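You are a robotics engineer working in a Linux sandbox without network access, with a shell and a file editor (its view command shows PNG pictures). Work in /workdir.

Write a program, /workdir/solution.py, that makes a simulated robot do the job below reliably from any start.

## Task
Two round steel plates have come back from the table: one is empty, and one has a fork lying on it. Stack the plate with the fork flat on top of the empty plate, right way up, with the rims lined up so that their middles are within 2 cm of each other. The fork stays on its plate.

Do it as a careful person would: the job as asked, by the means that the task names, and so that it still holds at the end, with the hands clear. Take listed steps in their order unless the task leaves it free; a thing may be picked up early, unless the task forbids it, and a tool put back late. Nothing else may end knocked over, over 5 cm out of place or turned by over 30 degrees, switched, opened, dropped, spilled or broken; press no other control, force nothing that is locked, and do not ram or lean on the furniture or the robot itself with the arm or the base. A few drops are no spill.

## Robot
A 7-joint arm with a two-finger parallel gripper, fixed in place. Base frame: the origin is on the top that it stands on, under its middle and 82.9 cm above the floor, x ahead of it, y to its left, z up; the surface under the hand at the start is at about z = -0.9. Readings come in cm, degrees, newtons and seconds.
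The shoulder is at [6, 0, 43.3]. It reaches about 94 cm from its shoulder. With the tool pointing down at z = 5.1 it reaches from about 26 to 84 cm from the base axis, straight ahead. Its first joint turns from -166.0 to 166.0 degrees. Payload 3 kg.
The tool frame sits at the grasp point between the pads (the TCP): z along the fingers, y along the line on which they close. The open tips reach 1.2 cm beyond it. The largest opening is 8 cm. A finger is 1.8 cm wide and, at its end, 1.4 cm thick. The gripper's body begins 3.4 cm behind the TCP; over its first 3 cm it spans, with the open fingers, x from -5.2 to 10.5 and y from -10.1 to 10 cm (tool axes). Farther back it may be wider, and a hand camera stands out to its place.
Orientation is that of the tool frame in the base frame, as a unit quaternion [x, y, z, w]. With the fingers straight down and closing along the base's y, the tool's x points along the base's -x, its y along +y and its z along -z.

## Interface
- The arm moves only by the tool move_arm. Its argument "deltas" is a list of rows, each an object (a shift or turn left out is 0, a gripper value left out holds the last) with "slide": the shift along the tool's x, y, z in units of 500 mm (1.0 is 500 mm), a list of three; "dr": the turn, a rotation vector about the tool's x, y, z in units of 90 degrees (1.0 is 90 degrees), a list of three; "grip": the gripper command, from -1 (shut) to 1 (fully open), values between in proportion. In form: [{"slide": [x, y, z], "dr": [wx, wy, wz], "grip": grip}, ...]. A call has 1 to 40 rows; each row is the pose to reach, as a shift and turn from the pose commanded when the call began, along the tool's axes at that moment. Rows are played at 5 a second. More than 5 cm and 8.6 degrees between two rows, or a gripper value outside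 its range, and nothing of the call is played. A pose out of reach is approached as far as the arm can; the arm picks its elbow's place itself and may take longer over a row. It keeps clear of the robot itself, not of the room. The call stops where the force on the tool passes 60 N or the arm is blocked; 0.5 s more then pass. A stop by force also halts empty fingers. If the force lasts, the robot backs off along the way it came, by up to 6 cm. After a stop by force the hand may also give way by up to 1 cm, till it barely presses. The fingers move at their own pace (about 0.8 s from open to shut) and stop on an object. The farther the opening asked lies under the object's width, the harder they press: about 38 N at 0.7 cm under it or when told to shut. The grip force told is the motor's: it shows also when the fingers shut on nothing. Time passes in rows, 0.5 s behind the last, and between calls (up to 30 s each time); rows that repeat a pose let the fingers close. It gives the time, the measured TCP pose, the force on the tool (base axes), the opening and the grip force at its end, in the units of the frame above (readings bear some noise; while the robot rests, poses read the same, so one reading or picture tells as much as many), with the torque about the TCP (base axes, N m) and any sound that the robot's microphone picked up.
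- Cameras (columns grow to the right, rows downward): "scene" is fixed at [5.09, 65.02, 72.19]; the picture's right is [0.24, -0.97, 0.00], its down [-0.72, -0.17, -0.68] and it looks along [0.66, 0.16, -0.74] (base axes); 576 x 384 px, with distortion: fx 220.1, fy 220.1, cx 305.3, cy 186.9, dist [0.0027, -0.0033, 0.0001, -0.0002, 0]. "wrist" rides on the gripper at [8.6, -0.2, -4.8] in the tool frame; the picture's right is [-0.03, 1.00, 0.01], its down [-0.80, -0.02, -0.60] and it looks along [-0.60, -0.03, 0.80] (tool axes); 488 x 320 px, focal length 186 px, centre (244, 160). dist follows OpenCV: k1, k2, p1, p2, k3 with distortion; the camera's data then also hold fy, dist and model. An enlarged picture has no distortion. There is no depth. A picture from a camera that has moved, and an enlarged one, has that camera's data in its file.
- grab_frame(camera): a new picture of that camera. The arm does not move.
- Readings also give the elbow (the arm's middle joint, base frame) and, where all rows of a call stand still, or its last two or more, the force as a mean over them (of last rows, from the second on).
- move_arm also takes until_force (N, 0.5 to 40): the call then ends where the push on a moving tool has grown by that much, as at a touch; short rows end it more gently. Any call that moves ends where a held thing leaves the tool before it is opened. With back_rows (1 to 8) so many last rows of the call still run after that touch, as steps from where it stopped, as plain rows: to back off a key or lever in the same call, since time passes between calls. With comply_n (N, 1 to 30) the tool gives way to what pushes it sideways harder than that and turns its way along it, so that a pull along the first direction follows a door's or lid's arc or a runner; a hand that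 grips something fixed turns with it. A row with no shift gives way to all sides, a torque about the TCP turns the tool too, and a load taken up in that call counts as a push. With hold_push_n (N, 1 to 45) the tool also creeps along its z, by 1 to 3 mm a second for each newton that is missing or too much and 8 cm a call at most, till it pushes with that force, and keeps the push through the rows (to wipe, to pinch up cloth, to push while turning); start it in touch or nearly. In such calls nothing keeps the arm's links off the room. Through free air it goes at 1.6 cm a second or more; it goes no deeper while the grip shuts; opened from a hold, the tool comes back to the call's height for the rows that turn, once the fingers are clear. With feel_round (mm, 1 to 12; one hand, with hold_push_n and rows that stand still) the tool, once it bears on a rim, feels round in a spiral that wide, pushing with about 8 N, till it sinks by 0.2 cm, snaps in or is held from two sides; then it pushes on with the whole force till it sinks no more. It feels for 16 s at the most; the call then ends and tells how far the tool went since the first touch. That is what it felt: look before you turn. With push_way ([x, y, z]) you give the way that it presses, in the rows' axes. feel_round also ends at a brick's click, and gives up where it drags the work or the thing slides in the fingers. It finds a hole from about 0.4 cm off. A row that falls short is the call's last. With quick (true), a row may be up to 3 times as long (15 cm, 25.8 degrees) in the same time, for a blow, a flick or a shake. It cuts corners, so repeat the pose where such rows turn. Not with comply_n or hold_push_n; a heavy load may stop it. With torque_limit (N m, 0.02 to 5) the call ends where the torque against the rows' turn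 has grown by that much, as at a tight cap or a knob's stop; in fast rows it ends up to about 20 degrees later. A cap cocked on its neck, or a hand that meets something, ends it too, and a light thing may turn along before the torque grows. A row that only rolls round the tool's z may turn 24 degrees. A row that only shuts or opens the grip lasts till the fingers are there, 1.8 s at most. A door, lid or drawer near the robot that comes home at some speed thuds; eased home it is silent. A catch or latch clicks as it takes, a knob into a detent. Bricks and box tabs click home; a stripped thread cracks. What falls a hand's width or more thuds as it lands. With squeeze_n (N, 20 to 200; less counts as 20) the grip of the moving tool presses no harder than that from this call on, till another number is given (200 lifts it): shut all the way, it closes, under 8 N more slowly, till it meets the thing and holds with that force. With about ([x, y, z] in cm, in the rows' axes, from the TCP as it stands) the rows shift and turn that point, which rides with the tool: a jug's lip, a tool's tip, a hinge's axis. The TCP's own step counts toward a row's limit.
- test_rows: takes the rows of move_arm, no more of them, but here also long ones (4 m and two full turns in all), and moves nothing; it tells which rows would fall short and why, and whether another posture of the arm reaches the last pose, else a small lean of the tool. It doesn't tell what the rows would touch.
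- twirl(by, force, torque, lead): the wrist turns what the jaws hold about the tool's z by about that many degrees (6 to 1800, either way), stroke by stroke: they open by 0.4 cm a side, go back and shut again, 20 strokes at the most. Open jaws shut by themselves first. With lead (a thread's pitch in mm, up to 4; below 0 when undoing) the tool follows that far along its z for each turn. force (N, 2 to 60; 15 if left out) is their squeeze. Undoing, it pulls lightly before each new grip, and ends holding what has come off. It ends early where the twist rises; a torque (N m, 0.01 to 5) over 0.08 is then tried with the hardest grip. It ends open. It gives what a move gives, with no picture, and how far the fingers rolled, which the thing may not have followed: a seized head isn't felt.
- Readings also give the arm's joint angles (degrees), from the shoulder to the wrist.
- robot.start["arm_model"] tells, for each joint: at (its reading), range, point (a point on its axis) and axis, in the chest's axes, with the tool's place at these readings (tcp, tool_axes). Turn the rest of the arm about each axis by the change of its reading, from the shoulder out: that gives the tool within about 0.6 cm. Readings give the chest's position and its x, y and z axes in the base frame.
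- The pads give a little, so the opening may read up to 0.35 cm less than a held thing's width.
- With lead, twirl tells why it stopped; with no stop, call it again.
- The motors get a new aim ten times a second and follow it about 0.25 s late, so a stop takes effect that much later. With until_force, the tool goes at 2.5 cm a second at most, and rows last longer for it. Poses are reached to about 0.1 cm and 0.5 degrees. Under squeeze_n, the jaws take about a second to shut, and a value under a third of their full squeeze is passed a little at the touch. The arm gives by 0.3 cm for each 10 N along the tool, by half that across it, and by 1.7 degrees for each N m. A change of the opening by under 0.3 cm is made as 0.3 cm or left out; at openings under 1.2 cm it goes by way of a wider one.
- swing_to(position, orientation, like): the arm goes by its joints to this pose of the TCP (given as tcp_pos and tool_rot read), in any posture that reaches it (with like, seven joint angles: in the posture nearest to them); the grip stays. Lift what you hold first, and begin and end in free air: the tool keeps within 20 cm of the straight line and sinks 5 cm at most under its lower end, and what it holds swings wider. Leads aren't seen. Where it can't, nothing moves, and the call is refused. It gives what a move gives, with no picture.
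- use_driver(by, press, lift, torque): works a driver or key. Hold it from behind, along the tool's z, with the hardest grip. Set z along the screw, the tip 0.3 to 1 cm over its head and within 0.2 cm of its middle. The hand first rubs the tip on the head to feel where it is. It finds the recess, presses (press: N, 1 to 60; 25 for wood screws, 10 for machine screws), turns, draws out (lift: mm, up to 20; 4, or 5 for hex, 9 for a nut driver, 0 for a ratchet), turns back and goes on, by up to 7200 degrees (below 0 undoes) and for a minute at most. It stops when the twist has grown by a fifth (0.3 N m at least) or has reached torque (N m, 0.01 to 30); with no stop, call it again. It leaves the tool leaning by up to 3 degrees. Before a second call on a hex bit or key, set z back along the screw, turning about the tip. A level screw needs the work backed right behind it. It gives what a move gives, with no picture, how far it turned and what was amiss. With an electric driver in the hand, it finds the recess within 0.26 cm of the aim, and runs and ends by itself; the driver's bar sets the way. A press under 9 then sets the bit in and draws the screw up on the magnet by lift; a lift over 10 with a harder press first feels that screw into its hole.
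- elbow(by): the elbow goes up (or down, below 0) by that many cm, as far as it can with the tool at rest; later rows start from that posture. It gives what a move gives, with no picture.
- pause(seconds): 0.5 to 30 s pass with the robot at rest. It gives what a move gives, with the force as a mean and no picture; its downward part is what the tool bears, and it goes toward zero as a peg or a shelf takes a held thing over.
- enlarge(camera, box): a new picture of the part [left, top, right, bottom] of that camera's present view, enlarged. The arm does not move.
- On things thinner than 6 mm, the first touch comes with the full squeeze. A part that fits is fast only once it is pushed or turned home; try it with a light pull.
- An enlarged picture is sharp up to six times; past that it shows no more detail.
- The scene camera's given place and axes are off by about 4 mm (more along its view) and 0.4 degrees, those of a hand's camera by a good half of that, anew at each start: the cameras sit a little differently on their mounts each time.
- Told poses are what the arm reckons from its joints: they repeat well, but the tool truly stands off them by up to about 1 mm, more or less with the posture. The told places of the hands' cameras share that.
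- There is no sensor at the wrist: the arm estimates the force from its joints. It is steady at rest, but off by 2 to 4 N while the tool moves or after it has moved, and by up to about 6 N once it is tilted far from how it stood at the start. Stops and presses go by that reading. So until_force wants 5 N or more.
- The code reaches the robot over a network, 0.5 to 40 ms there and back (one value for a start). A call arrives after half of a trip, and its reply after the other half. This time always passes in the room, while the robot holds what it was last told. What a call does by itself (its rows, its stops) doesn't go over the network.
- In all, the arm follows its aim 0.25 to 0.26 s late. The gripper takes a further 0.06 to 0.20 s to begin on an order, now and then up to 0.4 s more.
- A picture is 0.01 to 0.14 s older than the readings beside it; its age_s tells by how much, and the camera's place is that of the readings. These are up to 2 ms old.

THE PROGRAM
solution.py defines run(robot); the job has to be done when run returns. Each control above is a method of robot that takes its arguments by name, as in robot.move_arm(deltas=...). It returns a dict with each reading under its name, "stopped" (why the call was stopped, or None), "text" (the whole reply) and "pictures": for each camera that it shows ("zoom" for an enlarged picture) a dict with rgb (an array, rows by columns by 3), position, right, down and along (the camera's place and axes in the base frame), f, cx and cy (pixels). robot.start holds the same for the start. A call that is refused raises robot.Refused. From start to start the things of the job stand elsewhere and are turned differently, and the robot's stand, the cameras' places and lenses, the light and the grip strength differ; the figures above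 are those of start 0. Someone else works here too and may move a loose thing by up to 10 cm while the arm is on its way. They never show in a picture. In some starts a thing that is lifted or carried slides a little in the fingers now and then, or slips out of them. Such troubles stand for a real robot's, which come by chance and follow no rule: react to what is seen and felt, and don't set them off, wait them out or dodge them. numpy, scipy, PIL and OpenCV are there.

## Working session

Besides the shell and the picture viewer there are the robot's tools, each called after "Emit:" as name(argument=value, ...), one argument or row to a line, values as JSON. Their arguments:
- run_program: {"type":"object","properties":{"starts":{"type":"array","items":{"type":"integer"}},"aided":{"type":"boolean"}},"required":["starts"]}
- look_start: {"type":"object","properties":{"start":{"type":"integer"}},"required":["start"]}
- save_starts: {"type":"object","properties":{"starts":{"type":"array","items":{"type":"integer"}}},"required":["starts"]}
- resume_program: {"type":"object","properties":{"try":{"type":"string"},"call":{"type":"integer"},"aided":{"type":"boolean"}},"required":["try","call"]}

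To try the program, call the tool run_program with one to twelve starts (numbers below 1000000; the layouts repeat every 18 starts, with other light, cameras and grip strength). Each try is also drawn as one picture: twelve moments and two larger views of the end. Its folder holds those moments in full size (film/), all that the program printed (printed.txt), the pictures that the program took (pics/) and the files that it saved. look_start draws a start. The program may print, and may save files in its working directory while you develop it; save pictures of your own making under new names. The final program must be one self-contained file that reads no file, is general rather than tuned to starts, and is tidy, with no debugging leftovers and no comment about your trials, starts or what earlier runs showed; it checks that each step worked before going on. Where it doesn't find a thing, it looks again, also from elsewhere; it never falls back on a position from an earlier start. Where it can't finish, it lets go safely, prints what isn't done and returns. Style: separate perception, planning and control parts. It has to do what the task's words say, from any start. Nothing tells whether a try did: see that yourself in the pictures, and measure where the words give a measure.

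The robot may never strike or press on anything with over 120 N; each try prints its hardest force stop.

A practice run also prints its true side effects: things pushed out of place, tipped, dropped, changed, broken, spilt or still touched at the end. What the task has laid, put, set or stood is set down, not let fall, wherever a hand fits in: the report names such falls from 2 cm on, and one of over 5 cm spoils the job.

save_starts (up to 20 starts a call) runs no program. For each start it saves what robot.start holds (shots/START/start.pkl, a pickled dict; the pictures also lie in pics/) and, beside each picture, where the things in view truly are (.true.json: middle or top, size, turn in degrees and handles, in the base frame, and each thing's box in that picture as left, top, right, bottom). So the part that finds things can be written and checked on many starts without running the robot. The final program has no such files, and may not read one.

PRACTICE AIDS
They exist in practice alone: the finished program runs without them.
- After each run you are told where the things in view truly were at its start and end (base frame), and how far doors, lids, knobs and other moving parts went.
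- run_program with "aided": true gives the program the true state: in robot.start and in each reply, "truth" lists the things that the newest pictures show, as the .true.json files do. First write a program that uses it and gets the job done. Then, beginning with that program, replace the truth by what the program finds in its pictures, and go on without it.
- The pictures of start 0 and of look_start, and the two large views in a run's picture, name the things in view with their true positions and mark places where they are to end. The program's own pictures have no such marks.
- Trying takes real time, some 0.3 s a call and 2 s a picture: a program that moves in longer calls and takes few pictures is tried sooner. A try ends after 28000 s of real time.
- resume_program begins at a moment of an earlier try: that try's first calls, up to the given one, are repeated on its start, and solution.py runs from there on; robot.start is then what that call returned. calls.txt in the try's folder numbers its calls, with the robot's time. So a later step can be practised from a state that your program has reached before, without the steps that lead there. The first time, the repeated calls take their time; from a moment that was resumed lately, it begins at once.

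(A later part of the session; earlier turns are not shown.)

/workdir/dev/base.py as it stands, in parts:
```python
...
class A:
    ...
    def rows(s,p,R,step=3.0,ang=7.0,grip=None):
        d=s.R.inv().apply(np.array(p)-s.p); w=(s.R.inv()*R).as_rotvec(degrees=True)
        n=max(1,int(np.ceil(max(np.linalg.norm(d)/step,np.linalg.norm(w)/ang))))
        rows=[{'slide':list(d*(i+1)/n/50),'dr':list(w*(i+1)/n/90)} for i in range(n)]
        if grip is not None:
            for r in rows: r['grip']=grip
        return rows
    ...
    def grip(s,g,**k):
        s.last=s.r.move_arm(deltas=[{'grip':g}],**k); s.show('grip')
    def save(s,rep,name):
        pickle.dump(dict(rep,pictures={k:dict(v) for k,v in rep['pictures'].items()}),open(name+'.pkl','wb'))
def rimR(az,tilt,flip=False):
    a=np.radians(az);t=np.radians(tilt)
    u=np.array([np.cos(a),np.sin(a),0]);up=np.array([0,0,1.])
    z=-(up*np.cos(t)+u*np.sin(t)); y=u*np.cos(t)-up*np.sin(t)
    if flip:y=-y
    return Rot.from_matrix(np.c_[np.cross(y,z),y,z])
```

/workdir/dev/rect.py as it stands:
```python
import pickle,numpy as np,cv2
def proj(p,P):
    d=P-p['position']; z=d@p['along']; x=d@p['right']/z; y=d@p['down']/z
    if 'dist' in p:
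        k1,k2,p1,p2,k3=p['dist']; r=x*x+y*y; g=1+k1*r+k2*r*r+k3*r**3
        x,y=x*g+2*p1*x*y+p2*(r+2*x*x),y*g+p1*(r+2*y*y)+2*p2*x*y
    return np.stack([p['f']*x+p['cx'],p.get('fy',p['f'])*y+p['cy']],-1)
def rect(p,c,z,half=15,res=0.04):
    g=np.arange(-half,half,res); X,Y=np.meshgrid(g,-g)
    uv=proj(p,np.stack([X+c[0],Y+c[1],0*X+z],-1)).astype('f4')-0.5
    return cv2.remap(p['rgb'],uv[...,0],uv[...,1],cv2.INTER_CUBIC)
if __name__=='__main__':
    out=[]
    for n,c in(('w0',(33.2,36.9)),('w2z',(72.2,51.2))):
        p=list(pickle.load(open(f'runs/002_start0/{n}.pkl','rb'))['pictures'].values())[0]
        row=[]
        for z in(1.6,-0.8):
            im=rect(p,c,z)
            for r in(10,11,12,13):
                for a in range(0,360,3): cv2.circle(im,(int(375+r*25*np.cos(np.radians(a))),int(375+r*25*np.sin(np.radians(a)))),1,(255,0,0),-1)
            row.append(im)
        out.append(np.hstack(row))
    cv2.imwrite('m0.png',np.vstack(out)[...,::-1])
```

View /workdir/m0.png

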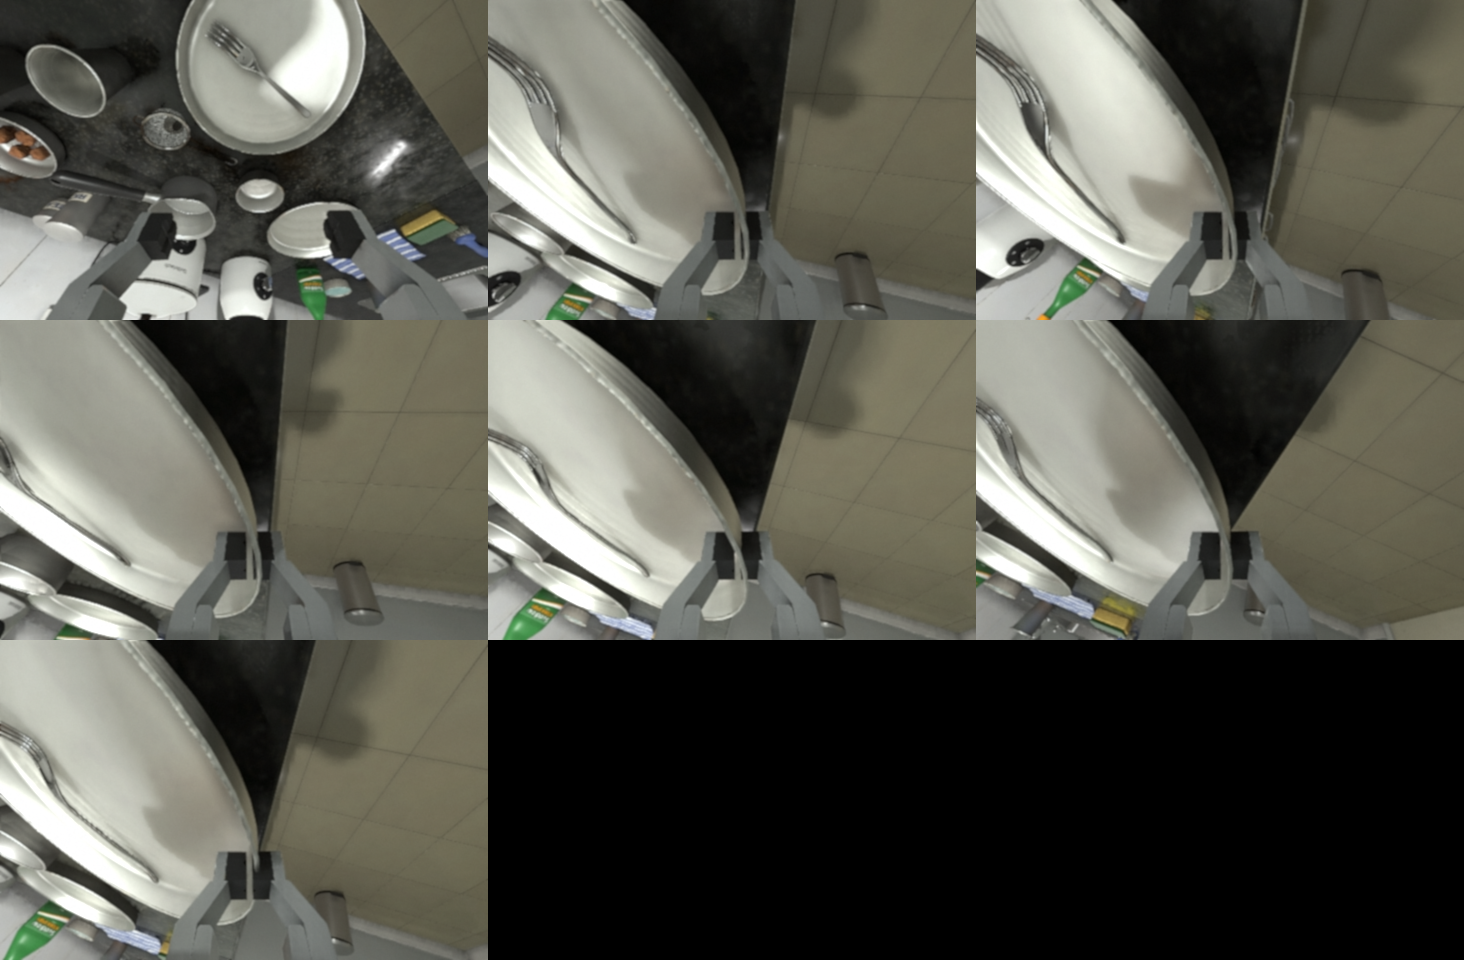

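Emit:
save_starts(
  starts=[18,19,20,21,22,23,24,25,26,27,28,29,30,31,32,33,34,35,5000,777777],
)

```text
shots/18: start.pkl, pics/000_scene.true.json, pics/000_wrist.true.json
shots/19: start.pkl, pics/000_scene.true.json, pics/000_wrist.true.json
shots/20: start.pkl, pics/000_scene.true.json, pics/000_wrist.true.json
shots/21: start.pkl, pics/000_scene.true.json, pics/000_wrist.true.json
shots/22: start.pkl, pics/000_scene.true.json, pics/000_wrist.true.json
shots/23: start.pkl, pics/000_scene.true.json, pics/000_wrist.true.json
shots/24: start.pkl, pics/000_scene.true.json, pics/000_wrist.true.json
shots/25: start.pkl, pics/000_scene.true.json, pics/000_wrist.true.json
shots/26: start.pkl, pics/000_scene.true.json, pics/000_wrist.true.json
shots/27: start.pkl, pics/000_scene.true.json, pics/000_wrist.true.json
shots/28: start.pkl, pics/000_scene.true.json, pics/000_wrist.true.json
shots/29: start.pkl, pics/000_scene.true.json, pics/000_wrist.true.json
shots/30: start.pkl, pics/000_scene.true.json, pics/000_wrist.true.json
shots/31: start.pkl, pics/000_scene.true.json, pics/000_wrist.true.json
shots/32: start.pkl, pics/000_scene.true.json, pics/000_wrist.true.json
shots/33: start.pkl, pics/000_scene.true.json, pics/000_wrist.true.json
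shots/34: start.pkl, pics/000_scene.true.json, pics/000_wrist.true.json
shots/35: start.pkl, pics/000_scene.true.json, pics/000_wrist.true.json
shots/5000: start.pkl, pics/000_scene.true.json, pics/000_wrist.true.json
shots/777777: start.pkl, pics/000_scene.true.json, pics/000_wrist.true.json
```

```bash
cd /workdir; python3 -c "
import pickle,json,numpy as np,sys,cv2
sys.path.insert(0,'dev')
from rect import *
for s in list(range(18,36))+[5000,777777]:
    d=pickle.load(open(f'shots/{s}/start.pkl','rb'))
    T=json.load(open(f'shots/{s}/pics/000_scene.true.json'))['things']
    p=d['pictures']['scene']
    print(s,s%18,d['tcp_pos'],p['position'],p['along'],p['f'],d['pictures']['wrist']['position']-d['tcp_pos'],d['pictures']['wrist']['along'],d['pictures']['wrist']['f'])
    print('    ',[(t['centre'],t['size'],t['yaw']) for t in T if t['name']=='steel plate'])
out=[]
for s in (1,4,5,7,10,11,13,16):
    p=pickle.load(open(f'shots/{s}/start.pkl','rb'))['pictures']['scene']
    im=rect(p,(0,0),10,half=40,res=0.2)
    im=(255*(im/255)**0.6).astype('u1')
    for k in range(0,400,50):
        for j in range(0,400,50): cv2.circle(im,(k,j),2,(255,0,0),-1)
    out.append(im)
cv2.imwrite('m0.png',np.vstack([np.hstack(out[:4]),np.hstack(out[4:])])[...,::-1])
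"
```

```text
18 0 [55.64, 5.71, 21.94] [22.06 64.94 56.19] [ 0.4702 -0.4424 -0.7637] 270.6 [-8.25 -0.02  4.83] [ 0.5601  0.0051 -0.8284] 170.7
     [([33.2, 36.9, 0.3], [25.2, 24.6, 2.5], -131.0), ([72.2, 51.2, 0.3], [25.2, 24.6, 2.5], -63.0)]
19 1 [58.41, 33.17, 20.02] [ 5.06 64.96 56.82] [ 0.4682 -0.3487 -0.8119] 287.5 [-8.7   0.41  5.02] [ 0.5584 -0.0149 -0.8294] 181.6
     [([31.4, 33.1, 1.0], [25.2, 24.6, 2.5], -134.0), ([73.7, 43.8, 1.0], [25.2, 24.6, 2.5], 48.0)]
20 2 [15.73, 45.94, 23.8] [39.98 64.97 56.38] [-0.135  -0.2447 -0.9601] 251.4 [-8.75 -0.42  5.24] [ 5.353e-01  5.000e-04 -8.447e-01] 177.5
     [([34.1, 30.8, 0.6], [25.2, 24.6, 2.5], -138.0), ([72.2, 44.0, 0.6], [25.2, 24.6, 2.5], 28.0)]
21 3 [21.27, 49.36, 22.07] [39.98 64.99 56.64] [-0.202  -0.124  -0.9715] 234.0 [-8.93  0.42  4.83] [ 0.5218 -0.007  -0.853 ] 184.5
     [([38.5, 36.2, 0.8], [25.2, 24.6, 2.5], -137.0), ([71.6, 47.0, 0.8], [25.2, 24.6, 2.5], -42.0)]
22 4 [47.53, 9.9, 30.68] [22.02 49.92 56.7 ] [ 0.1821 -0.6478 -0.7397] 274.3 [-8.93 -0.08  5.23] [ 0.5259 -0.0406 -0.8496] 155.0
     [([31.6, 23.3, 0.9], [25.2, 24.6, 2.5], -138.0), ([68.6, 35.3, 0.9], [25.2, 24.6, 2.5], 135.0)]
23 5 [53.0, -3.59, 21.84] [22.05 64.92 56.33] [ 0.3945 -0.5979 -0.6978] 289.3 [-8.9   0.17  5.09] [ 0.5243 -0.0149 -0.8513] 169.8
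     [([30.8, 30.3, 0.5], [25.2, 24.6, 2.5], -135.0), ([68.2, 38.2, 0.5], [25.2, 24.6, 2.5], 140.0)]
24 6 [21.42, 41.03, 24.32] [40.01 64.93 56.53] [ 0.0762 -0.5488 -0.8324] 325.4 [-8.29 -0.22  4.98] [ 0.4905  0.0208 -0.8712] 171.2
     [([29.3, 23.4, 0.7], [25.2, 24.6, 2.5], -139.0), ([66.7, 39.7, 0.7], [25.2, 24.6, 2.5], 42.0)]
25 7 [14.77, 53.7, 29.39] [39.95 64.93 56.28] [-0.3605 -0.4971 -0.7892] 242.9 [-8.49  0.55  4.85] [ 0.5941 -0.0136 -0.8043] 164.6
     [([31.5, 33.0, 0.4], [25.2, 24.6, 2.5], -134.0), ([65.7, 47.4, 0.4], [25.2, 24.6, 2.5], 51.0)]
26 8 [29.98, 38.15, 23.25] [ 5.08 64.98 72.2 ] [ 0.6624 -0.1758 -0.7282] 286.0 [-9.07 -0.44  5.12] [ 0.5527  0.0396 -0.8325] 189.6
     [([38.2, 32.1, 0.4], [25.2, 24.6, 2.5], -136.0), ([77.2, 41.1, 0.4], [25.2, 24.6, 2.5], -113.0)]
27 9 [47.7, 29.32, 28.0] [ 5.07 64.93 72.74] [ 0.6011 -0.555  -0.575 ] 230.9 [-8.9   0.53  5.19] [ 0.4893  0.044  -0.871 ] 164.1
     [([24.4, 25.4, 0.9], [25.2, 24.6, 2.5], -130.0), ([66.4, 37.8, 0.9], [25.2, 24.6, 2.5], 43.0)]
28 10 [55.92, -2.82, 25.1] [40.2  64.74 56.69] [ 0.3846 -0.5013 -0.7751] 245.0 [-8.67  0.46  4.83] [ 0.5319  0.029  -0.8463] 167.1
     [([33.1, 35.0, 1.1], [25.2, 24.6, 2.5], -132.0), ([75.2, 49.9, 1.1], [25.2, 24.6, 2.5], -44.0)]
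29 11 [52.73, 4.01, 25.92] [ 5.09 64.98 57.02] [ 0.7078 -0.2205 -0.6711] 302.8 [-8.46  0.37  5.08] [ 0.505   0.0694 -0.8603] 173.1
     [([32.4, 31.2, 1.2], [25.2, 24.6, 2.5], -136.0), ([72.0, 40.2, 1.2], [25.2, 24.6, 2.5], 55.0)]
30 12 [40.5, 26.71, 23.77] [ 5.04 64.91 56.47] [ 0.316  -0.7395 -0.5943] 304.6 [-8.92 -0.4   5.22] [ 0.568  -0.0231 -0.8228] 153.9
     [([32.9, 23.9, 0.6], [25.2, 24.6, 2.5], -138.0), ([75.5, 32.8, 0.6], [25.2, 24.6, 2.5], -55.0)]
31 13 [30.66, 28.91, 29.96] [ 5.09 64.97 56.49] [ 0.7584 -0.2402 -0.6059] 268.2 [-8.62 -0.51  5.18] [ 0.576   0.0103 -0.8174] 182.0
     [([32.9, 25.7, 0.6], [25.2, 24.6, 2.5], -136.0), ([72.3, 34.3, 0.6], [25.2, 24.6, 2.5], 142.0)]
32 14 [45.26, 11.18, 20.92] [22.09 64.96 56.69] [ 0.7721 -0.3386 -0.5379] 291.9 [-8.37 -0.15  5.  ] [ 0.5449  0.0344 -0.8378] 184.3
     [([52.8, 5.3, 0.8], [25.2, 24.6, 2.5], -174.0), ([92.5, -6.8, 0.8], [25.2, 24.6, 2.5], -4.0)]
33 15 [22.35, 43.05, 24.55] [40.01 64.93 56.87] [ 0.0056 -0.5945 -0.8041] 277.7 [-8.7   0.55  4.89] [ 0.5576  0.0374 -0.8293] 153.9
     [([28.4, 29.7, 1.0], [25.2, 24.6, 2.5], -128.0), ([65.8, 42.9, 1.0], [25.2, 24.6, 2.5], -27.0)]
34 16 [37.65, 27.12, 24.42] [ 5.1  65.02 56.13] [ 0.7722  0.1385 -0.6201] 207.3 [-9.07  0.2   4.95] [ 0.528   0.0404 -0.8483] 173.2
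     [([29.9, 34.6, 0.3], [25.2, 24.6, 2.5], -131.0), ([67.6, 49.0, 0.3], [25.2, 24.6, 2.5], -69.0)]
35 17 [29.96, 32.55, 25.83] [ 5.06 64.93 56.22] [ 0.4634 -0.598  -0.6539] 249.4 [-9.   -0.46  5.34] [ 0.555   0.0488 -0.8304] 177.2
     [([32.1, 26.2, 0.4], [25.2, 24.6, 2.5], -137.0), ([72.4, 31.6, 0.4], [25.2, 24.6, 2.5], 145.0)]
5000 14 [48.47, -0.14, 26.95] [22.09 64.93 56.71] [ 0.727  -0.5614 -0.3953] 284.8 [-8.62 -0.53  5.  ] [ 0.5071 -0.0195 -0.8617] 151.9
     [([52.8, 5.3, 0.8], [25.2, 24.6, 2.5], -174.0), ([92.5, -6.8, 0.8], [25.2, 24.6, 2.5], -4.0)]
777777 15 [20.55, 38.63, 21.34] [40.   64.94 56.87] [ 0.0097 -0.519  -0.8547] 237.2 [-8.76 -0.14  4.79] [ 0.5265 -0.0034 -0.8501] 187.0
     [([28.4, 29.7, 1.0], [25.2, 24.6, 2.5], -128.0), ([65.8, 42.9, 1.0], [25.2, 24.6, 2.5], -27.0)]
```

View /workdir/m0.png

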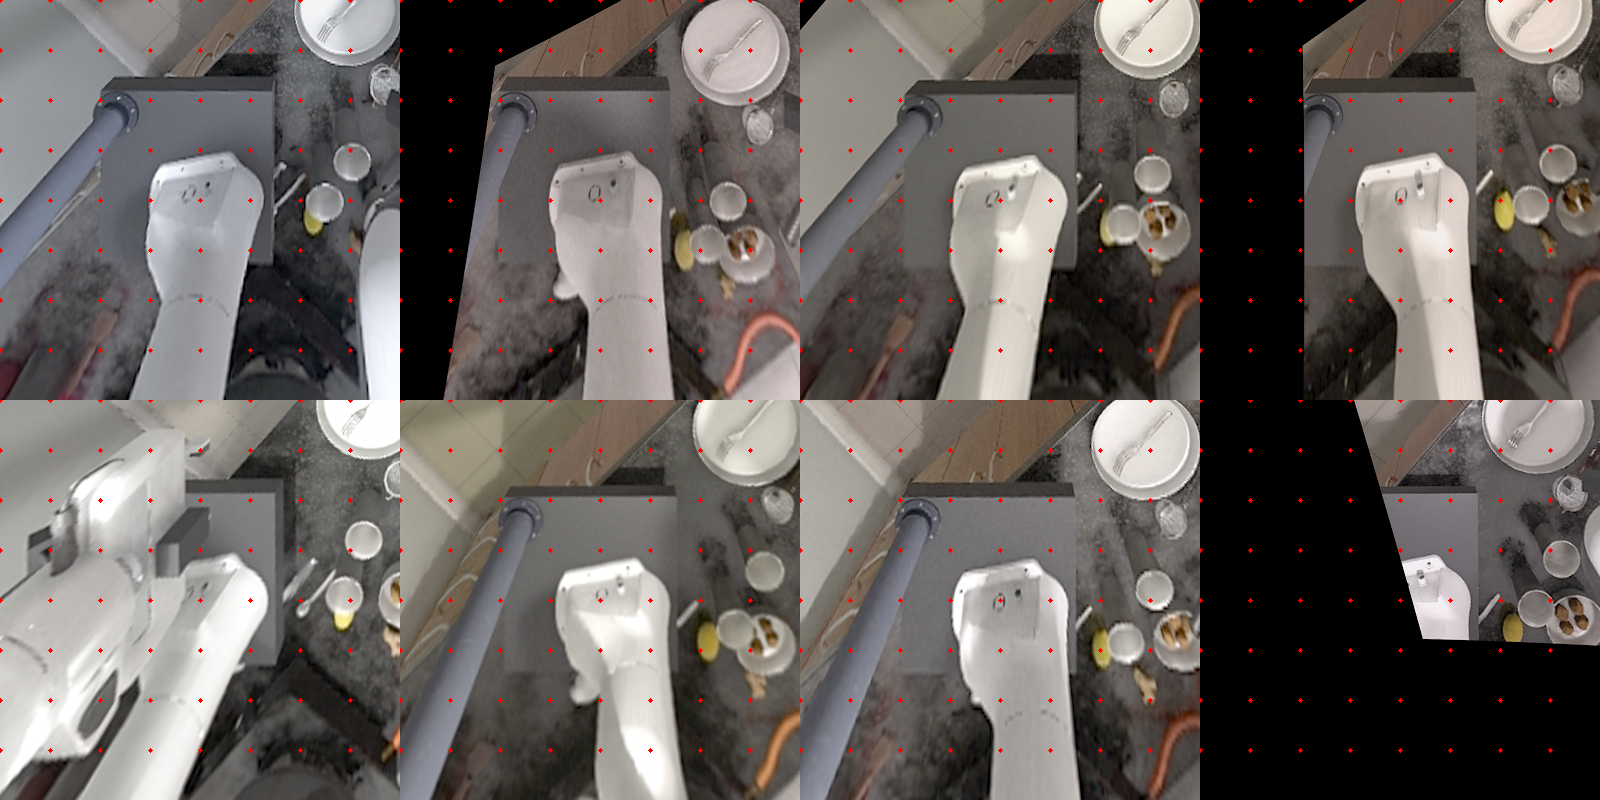

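```bash
cd /workdir; cat dev/base.py > solution.py; cat >> solution.py <<'E'
def U(az): return np.array([np.cos(np.radians(az)),np.sin(np.radians(az)),0])
class T:
    def __init__(s,r):
        pl=sorted([t for t in r['truth'] if t['name']=='steel plate'],key=lambda t:np.hypot(*t['centre'][:2]))
        s.a,s.b=pl; s.seen={}; s.up(r)
    def up(s,r):
        pl=[t for t in r['truth'] if t['name']=='steel plate']
        if len(pl)==2: s.a,s.b=pl
        elif len(pl)==1:
            d=lambda x:abs((x['yaw']-pl[0]['yaw']+180)%360-180)/10+np.linalg.norm(np.subtract(x['centre'],pl[0]['centre']))
            if d(s.a)<d(s.b): s.a=pl[0]
            else: s.b=pl[0]
        print('      ',' ; '.join('%s %s %s %s %s'%(t['name'][-5:],t['centre'],t['yaw'],t['tilt'],t['foot_top_z']) for t in r['truth'] if t['name'] in('steel plate','fork')))
def run(robot):
    a=A(robot); t=T(robot.start); n=[0]
    rng=np.random.default_rng(int(a.p[0]*100))
    def pic(cam,name):
        r=robot.grab_frame(camera=cam); r['state']={k:v for k,v in a.last.items() if k not in('pictures','truth')}
        t.up(r); r['a']=t.a; r['b']=t.b
        a.save(r,'p%02d_%s'%(n[0],name)); n[0]+=1
    def go(*x,**k):
        a.go(*x,**k); t.up(a.last)
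    def survey(c,name):
        c=np.array(c); d=c[:2]-[6,0]; az=np.degrees(np.arctan2(d[1],d[0])); r=np.hypot(*d)
        rc=np.clip(r-16,32,58); h=38
        pitch=np.degrees(np.arctan2(r-rc,h-2))+8-33
        R=Rot.from_euler('z',az,degrees=True)*Rot.from_euler('y',180-pitch,degrees=True)
        for k,(dr,ds) in enumerate([(-3,-4),(3,0),(-3,5)]):
            cam=np.array([6,0,h])+U(az)*(rc+dr)+U(az+90)*ds
            go(cam-R.apply([8.6,0,-4.8]),R,step=4,ang=8)
            pic('wrist',name)
    go([a.p[0],a.p[1],33])
    survey(t.b['centre'],'B')
    pic('scene','S')
    survey(t.a['centre'],'A')
    pic('scene','S')
    az=t.a['yaw']+245+rng.uniform(-13,13); dep=0.5
    R=rimR(az,20); z=R.apply([0,0,1])
    def G():
        c=np.array(t.a['centre']); c[2]=t.a['foot_top_z'][1]; return c+12.3*U(az)+z*dep
    go(G()+[0,0,12],R,grip=-0.4); pic('wrist','pre')
    go(G()-z*3,R); pic('wrist','pre2')
    g=G()
    go(g+z*1.2,R,until_force=6,step=0.3)
    print('TOUCH dep',(a.p-g)@z+dep)
    go(g,R)
    a.grip(-1); t.up(a.last)
    go(g+[0,0,2],R,step=0.5); pic('wrist','held')
    go(a.p+U(t.a['yaw']+180)*8,R,step=1)
    go(a.p+[0,0,3],R,step=1); pic('wrist','held'); pic('scene','S')
    azp=t.a['yaw']+245+45+rng.uniform(-5,15)
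    R2=rimR(azp,20)
    def tgt(h,off):
        rel=a.R.inv().apply(np.array(t.a['centre'])-a.p)
        return np.array(t.b['centre'])+[0,0,h]+off-R2.apply(rel)
    r=robot.test_rows(deltas=a.rows(tgt(5,0),R2)[-1:]); print(r['text'],list(r.keys()))
    r=robot.test_rows(deltas=a.rows(tgt(5,np.array([12,0,0])),R2)[-3:]); print(r['text'],list(r.keys()))
    go(tgt(5.5,0),R2,step=1.5); pic('wrist','hover'); pic('scene','S')
    go(tgt(3.5,0),R2,step=1); pic('wrist','hover')
    m=rng.choice([0,0.4,0.8]); da=rng.choice([0,90,180,270]); print('OFFSET',m,da,'azp',azp)
    off=m*U(azp+da)
    go(tgt(3.3,off),R2,step=1)
    go(a.p-[0,0,3],R2,step=0.2,until_force=6); pic('wrist','down')
    a.grip(-0.65); t.up(a.last)
    go(a.p-R2.apply([0,0,4]),R2,step=0.7); pic('wrist','after')
    go(a.p+[0,0,12]+U(azp)*3,R2); pic('wrist','after'); pic('scene','S')
    print('RESULT off',m,da,np.round(np.subtract(t.a['centre'],t.b['centre']),2),t.a['tilt'],(t.a['yaw']-t.b['yaw'])%(360/14))
E
```

```text
(no output)
```

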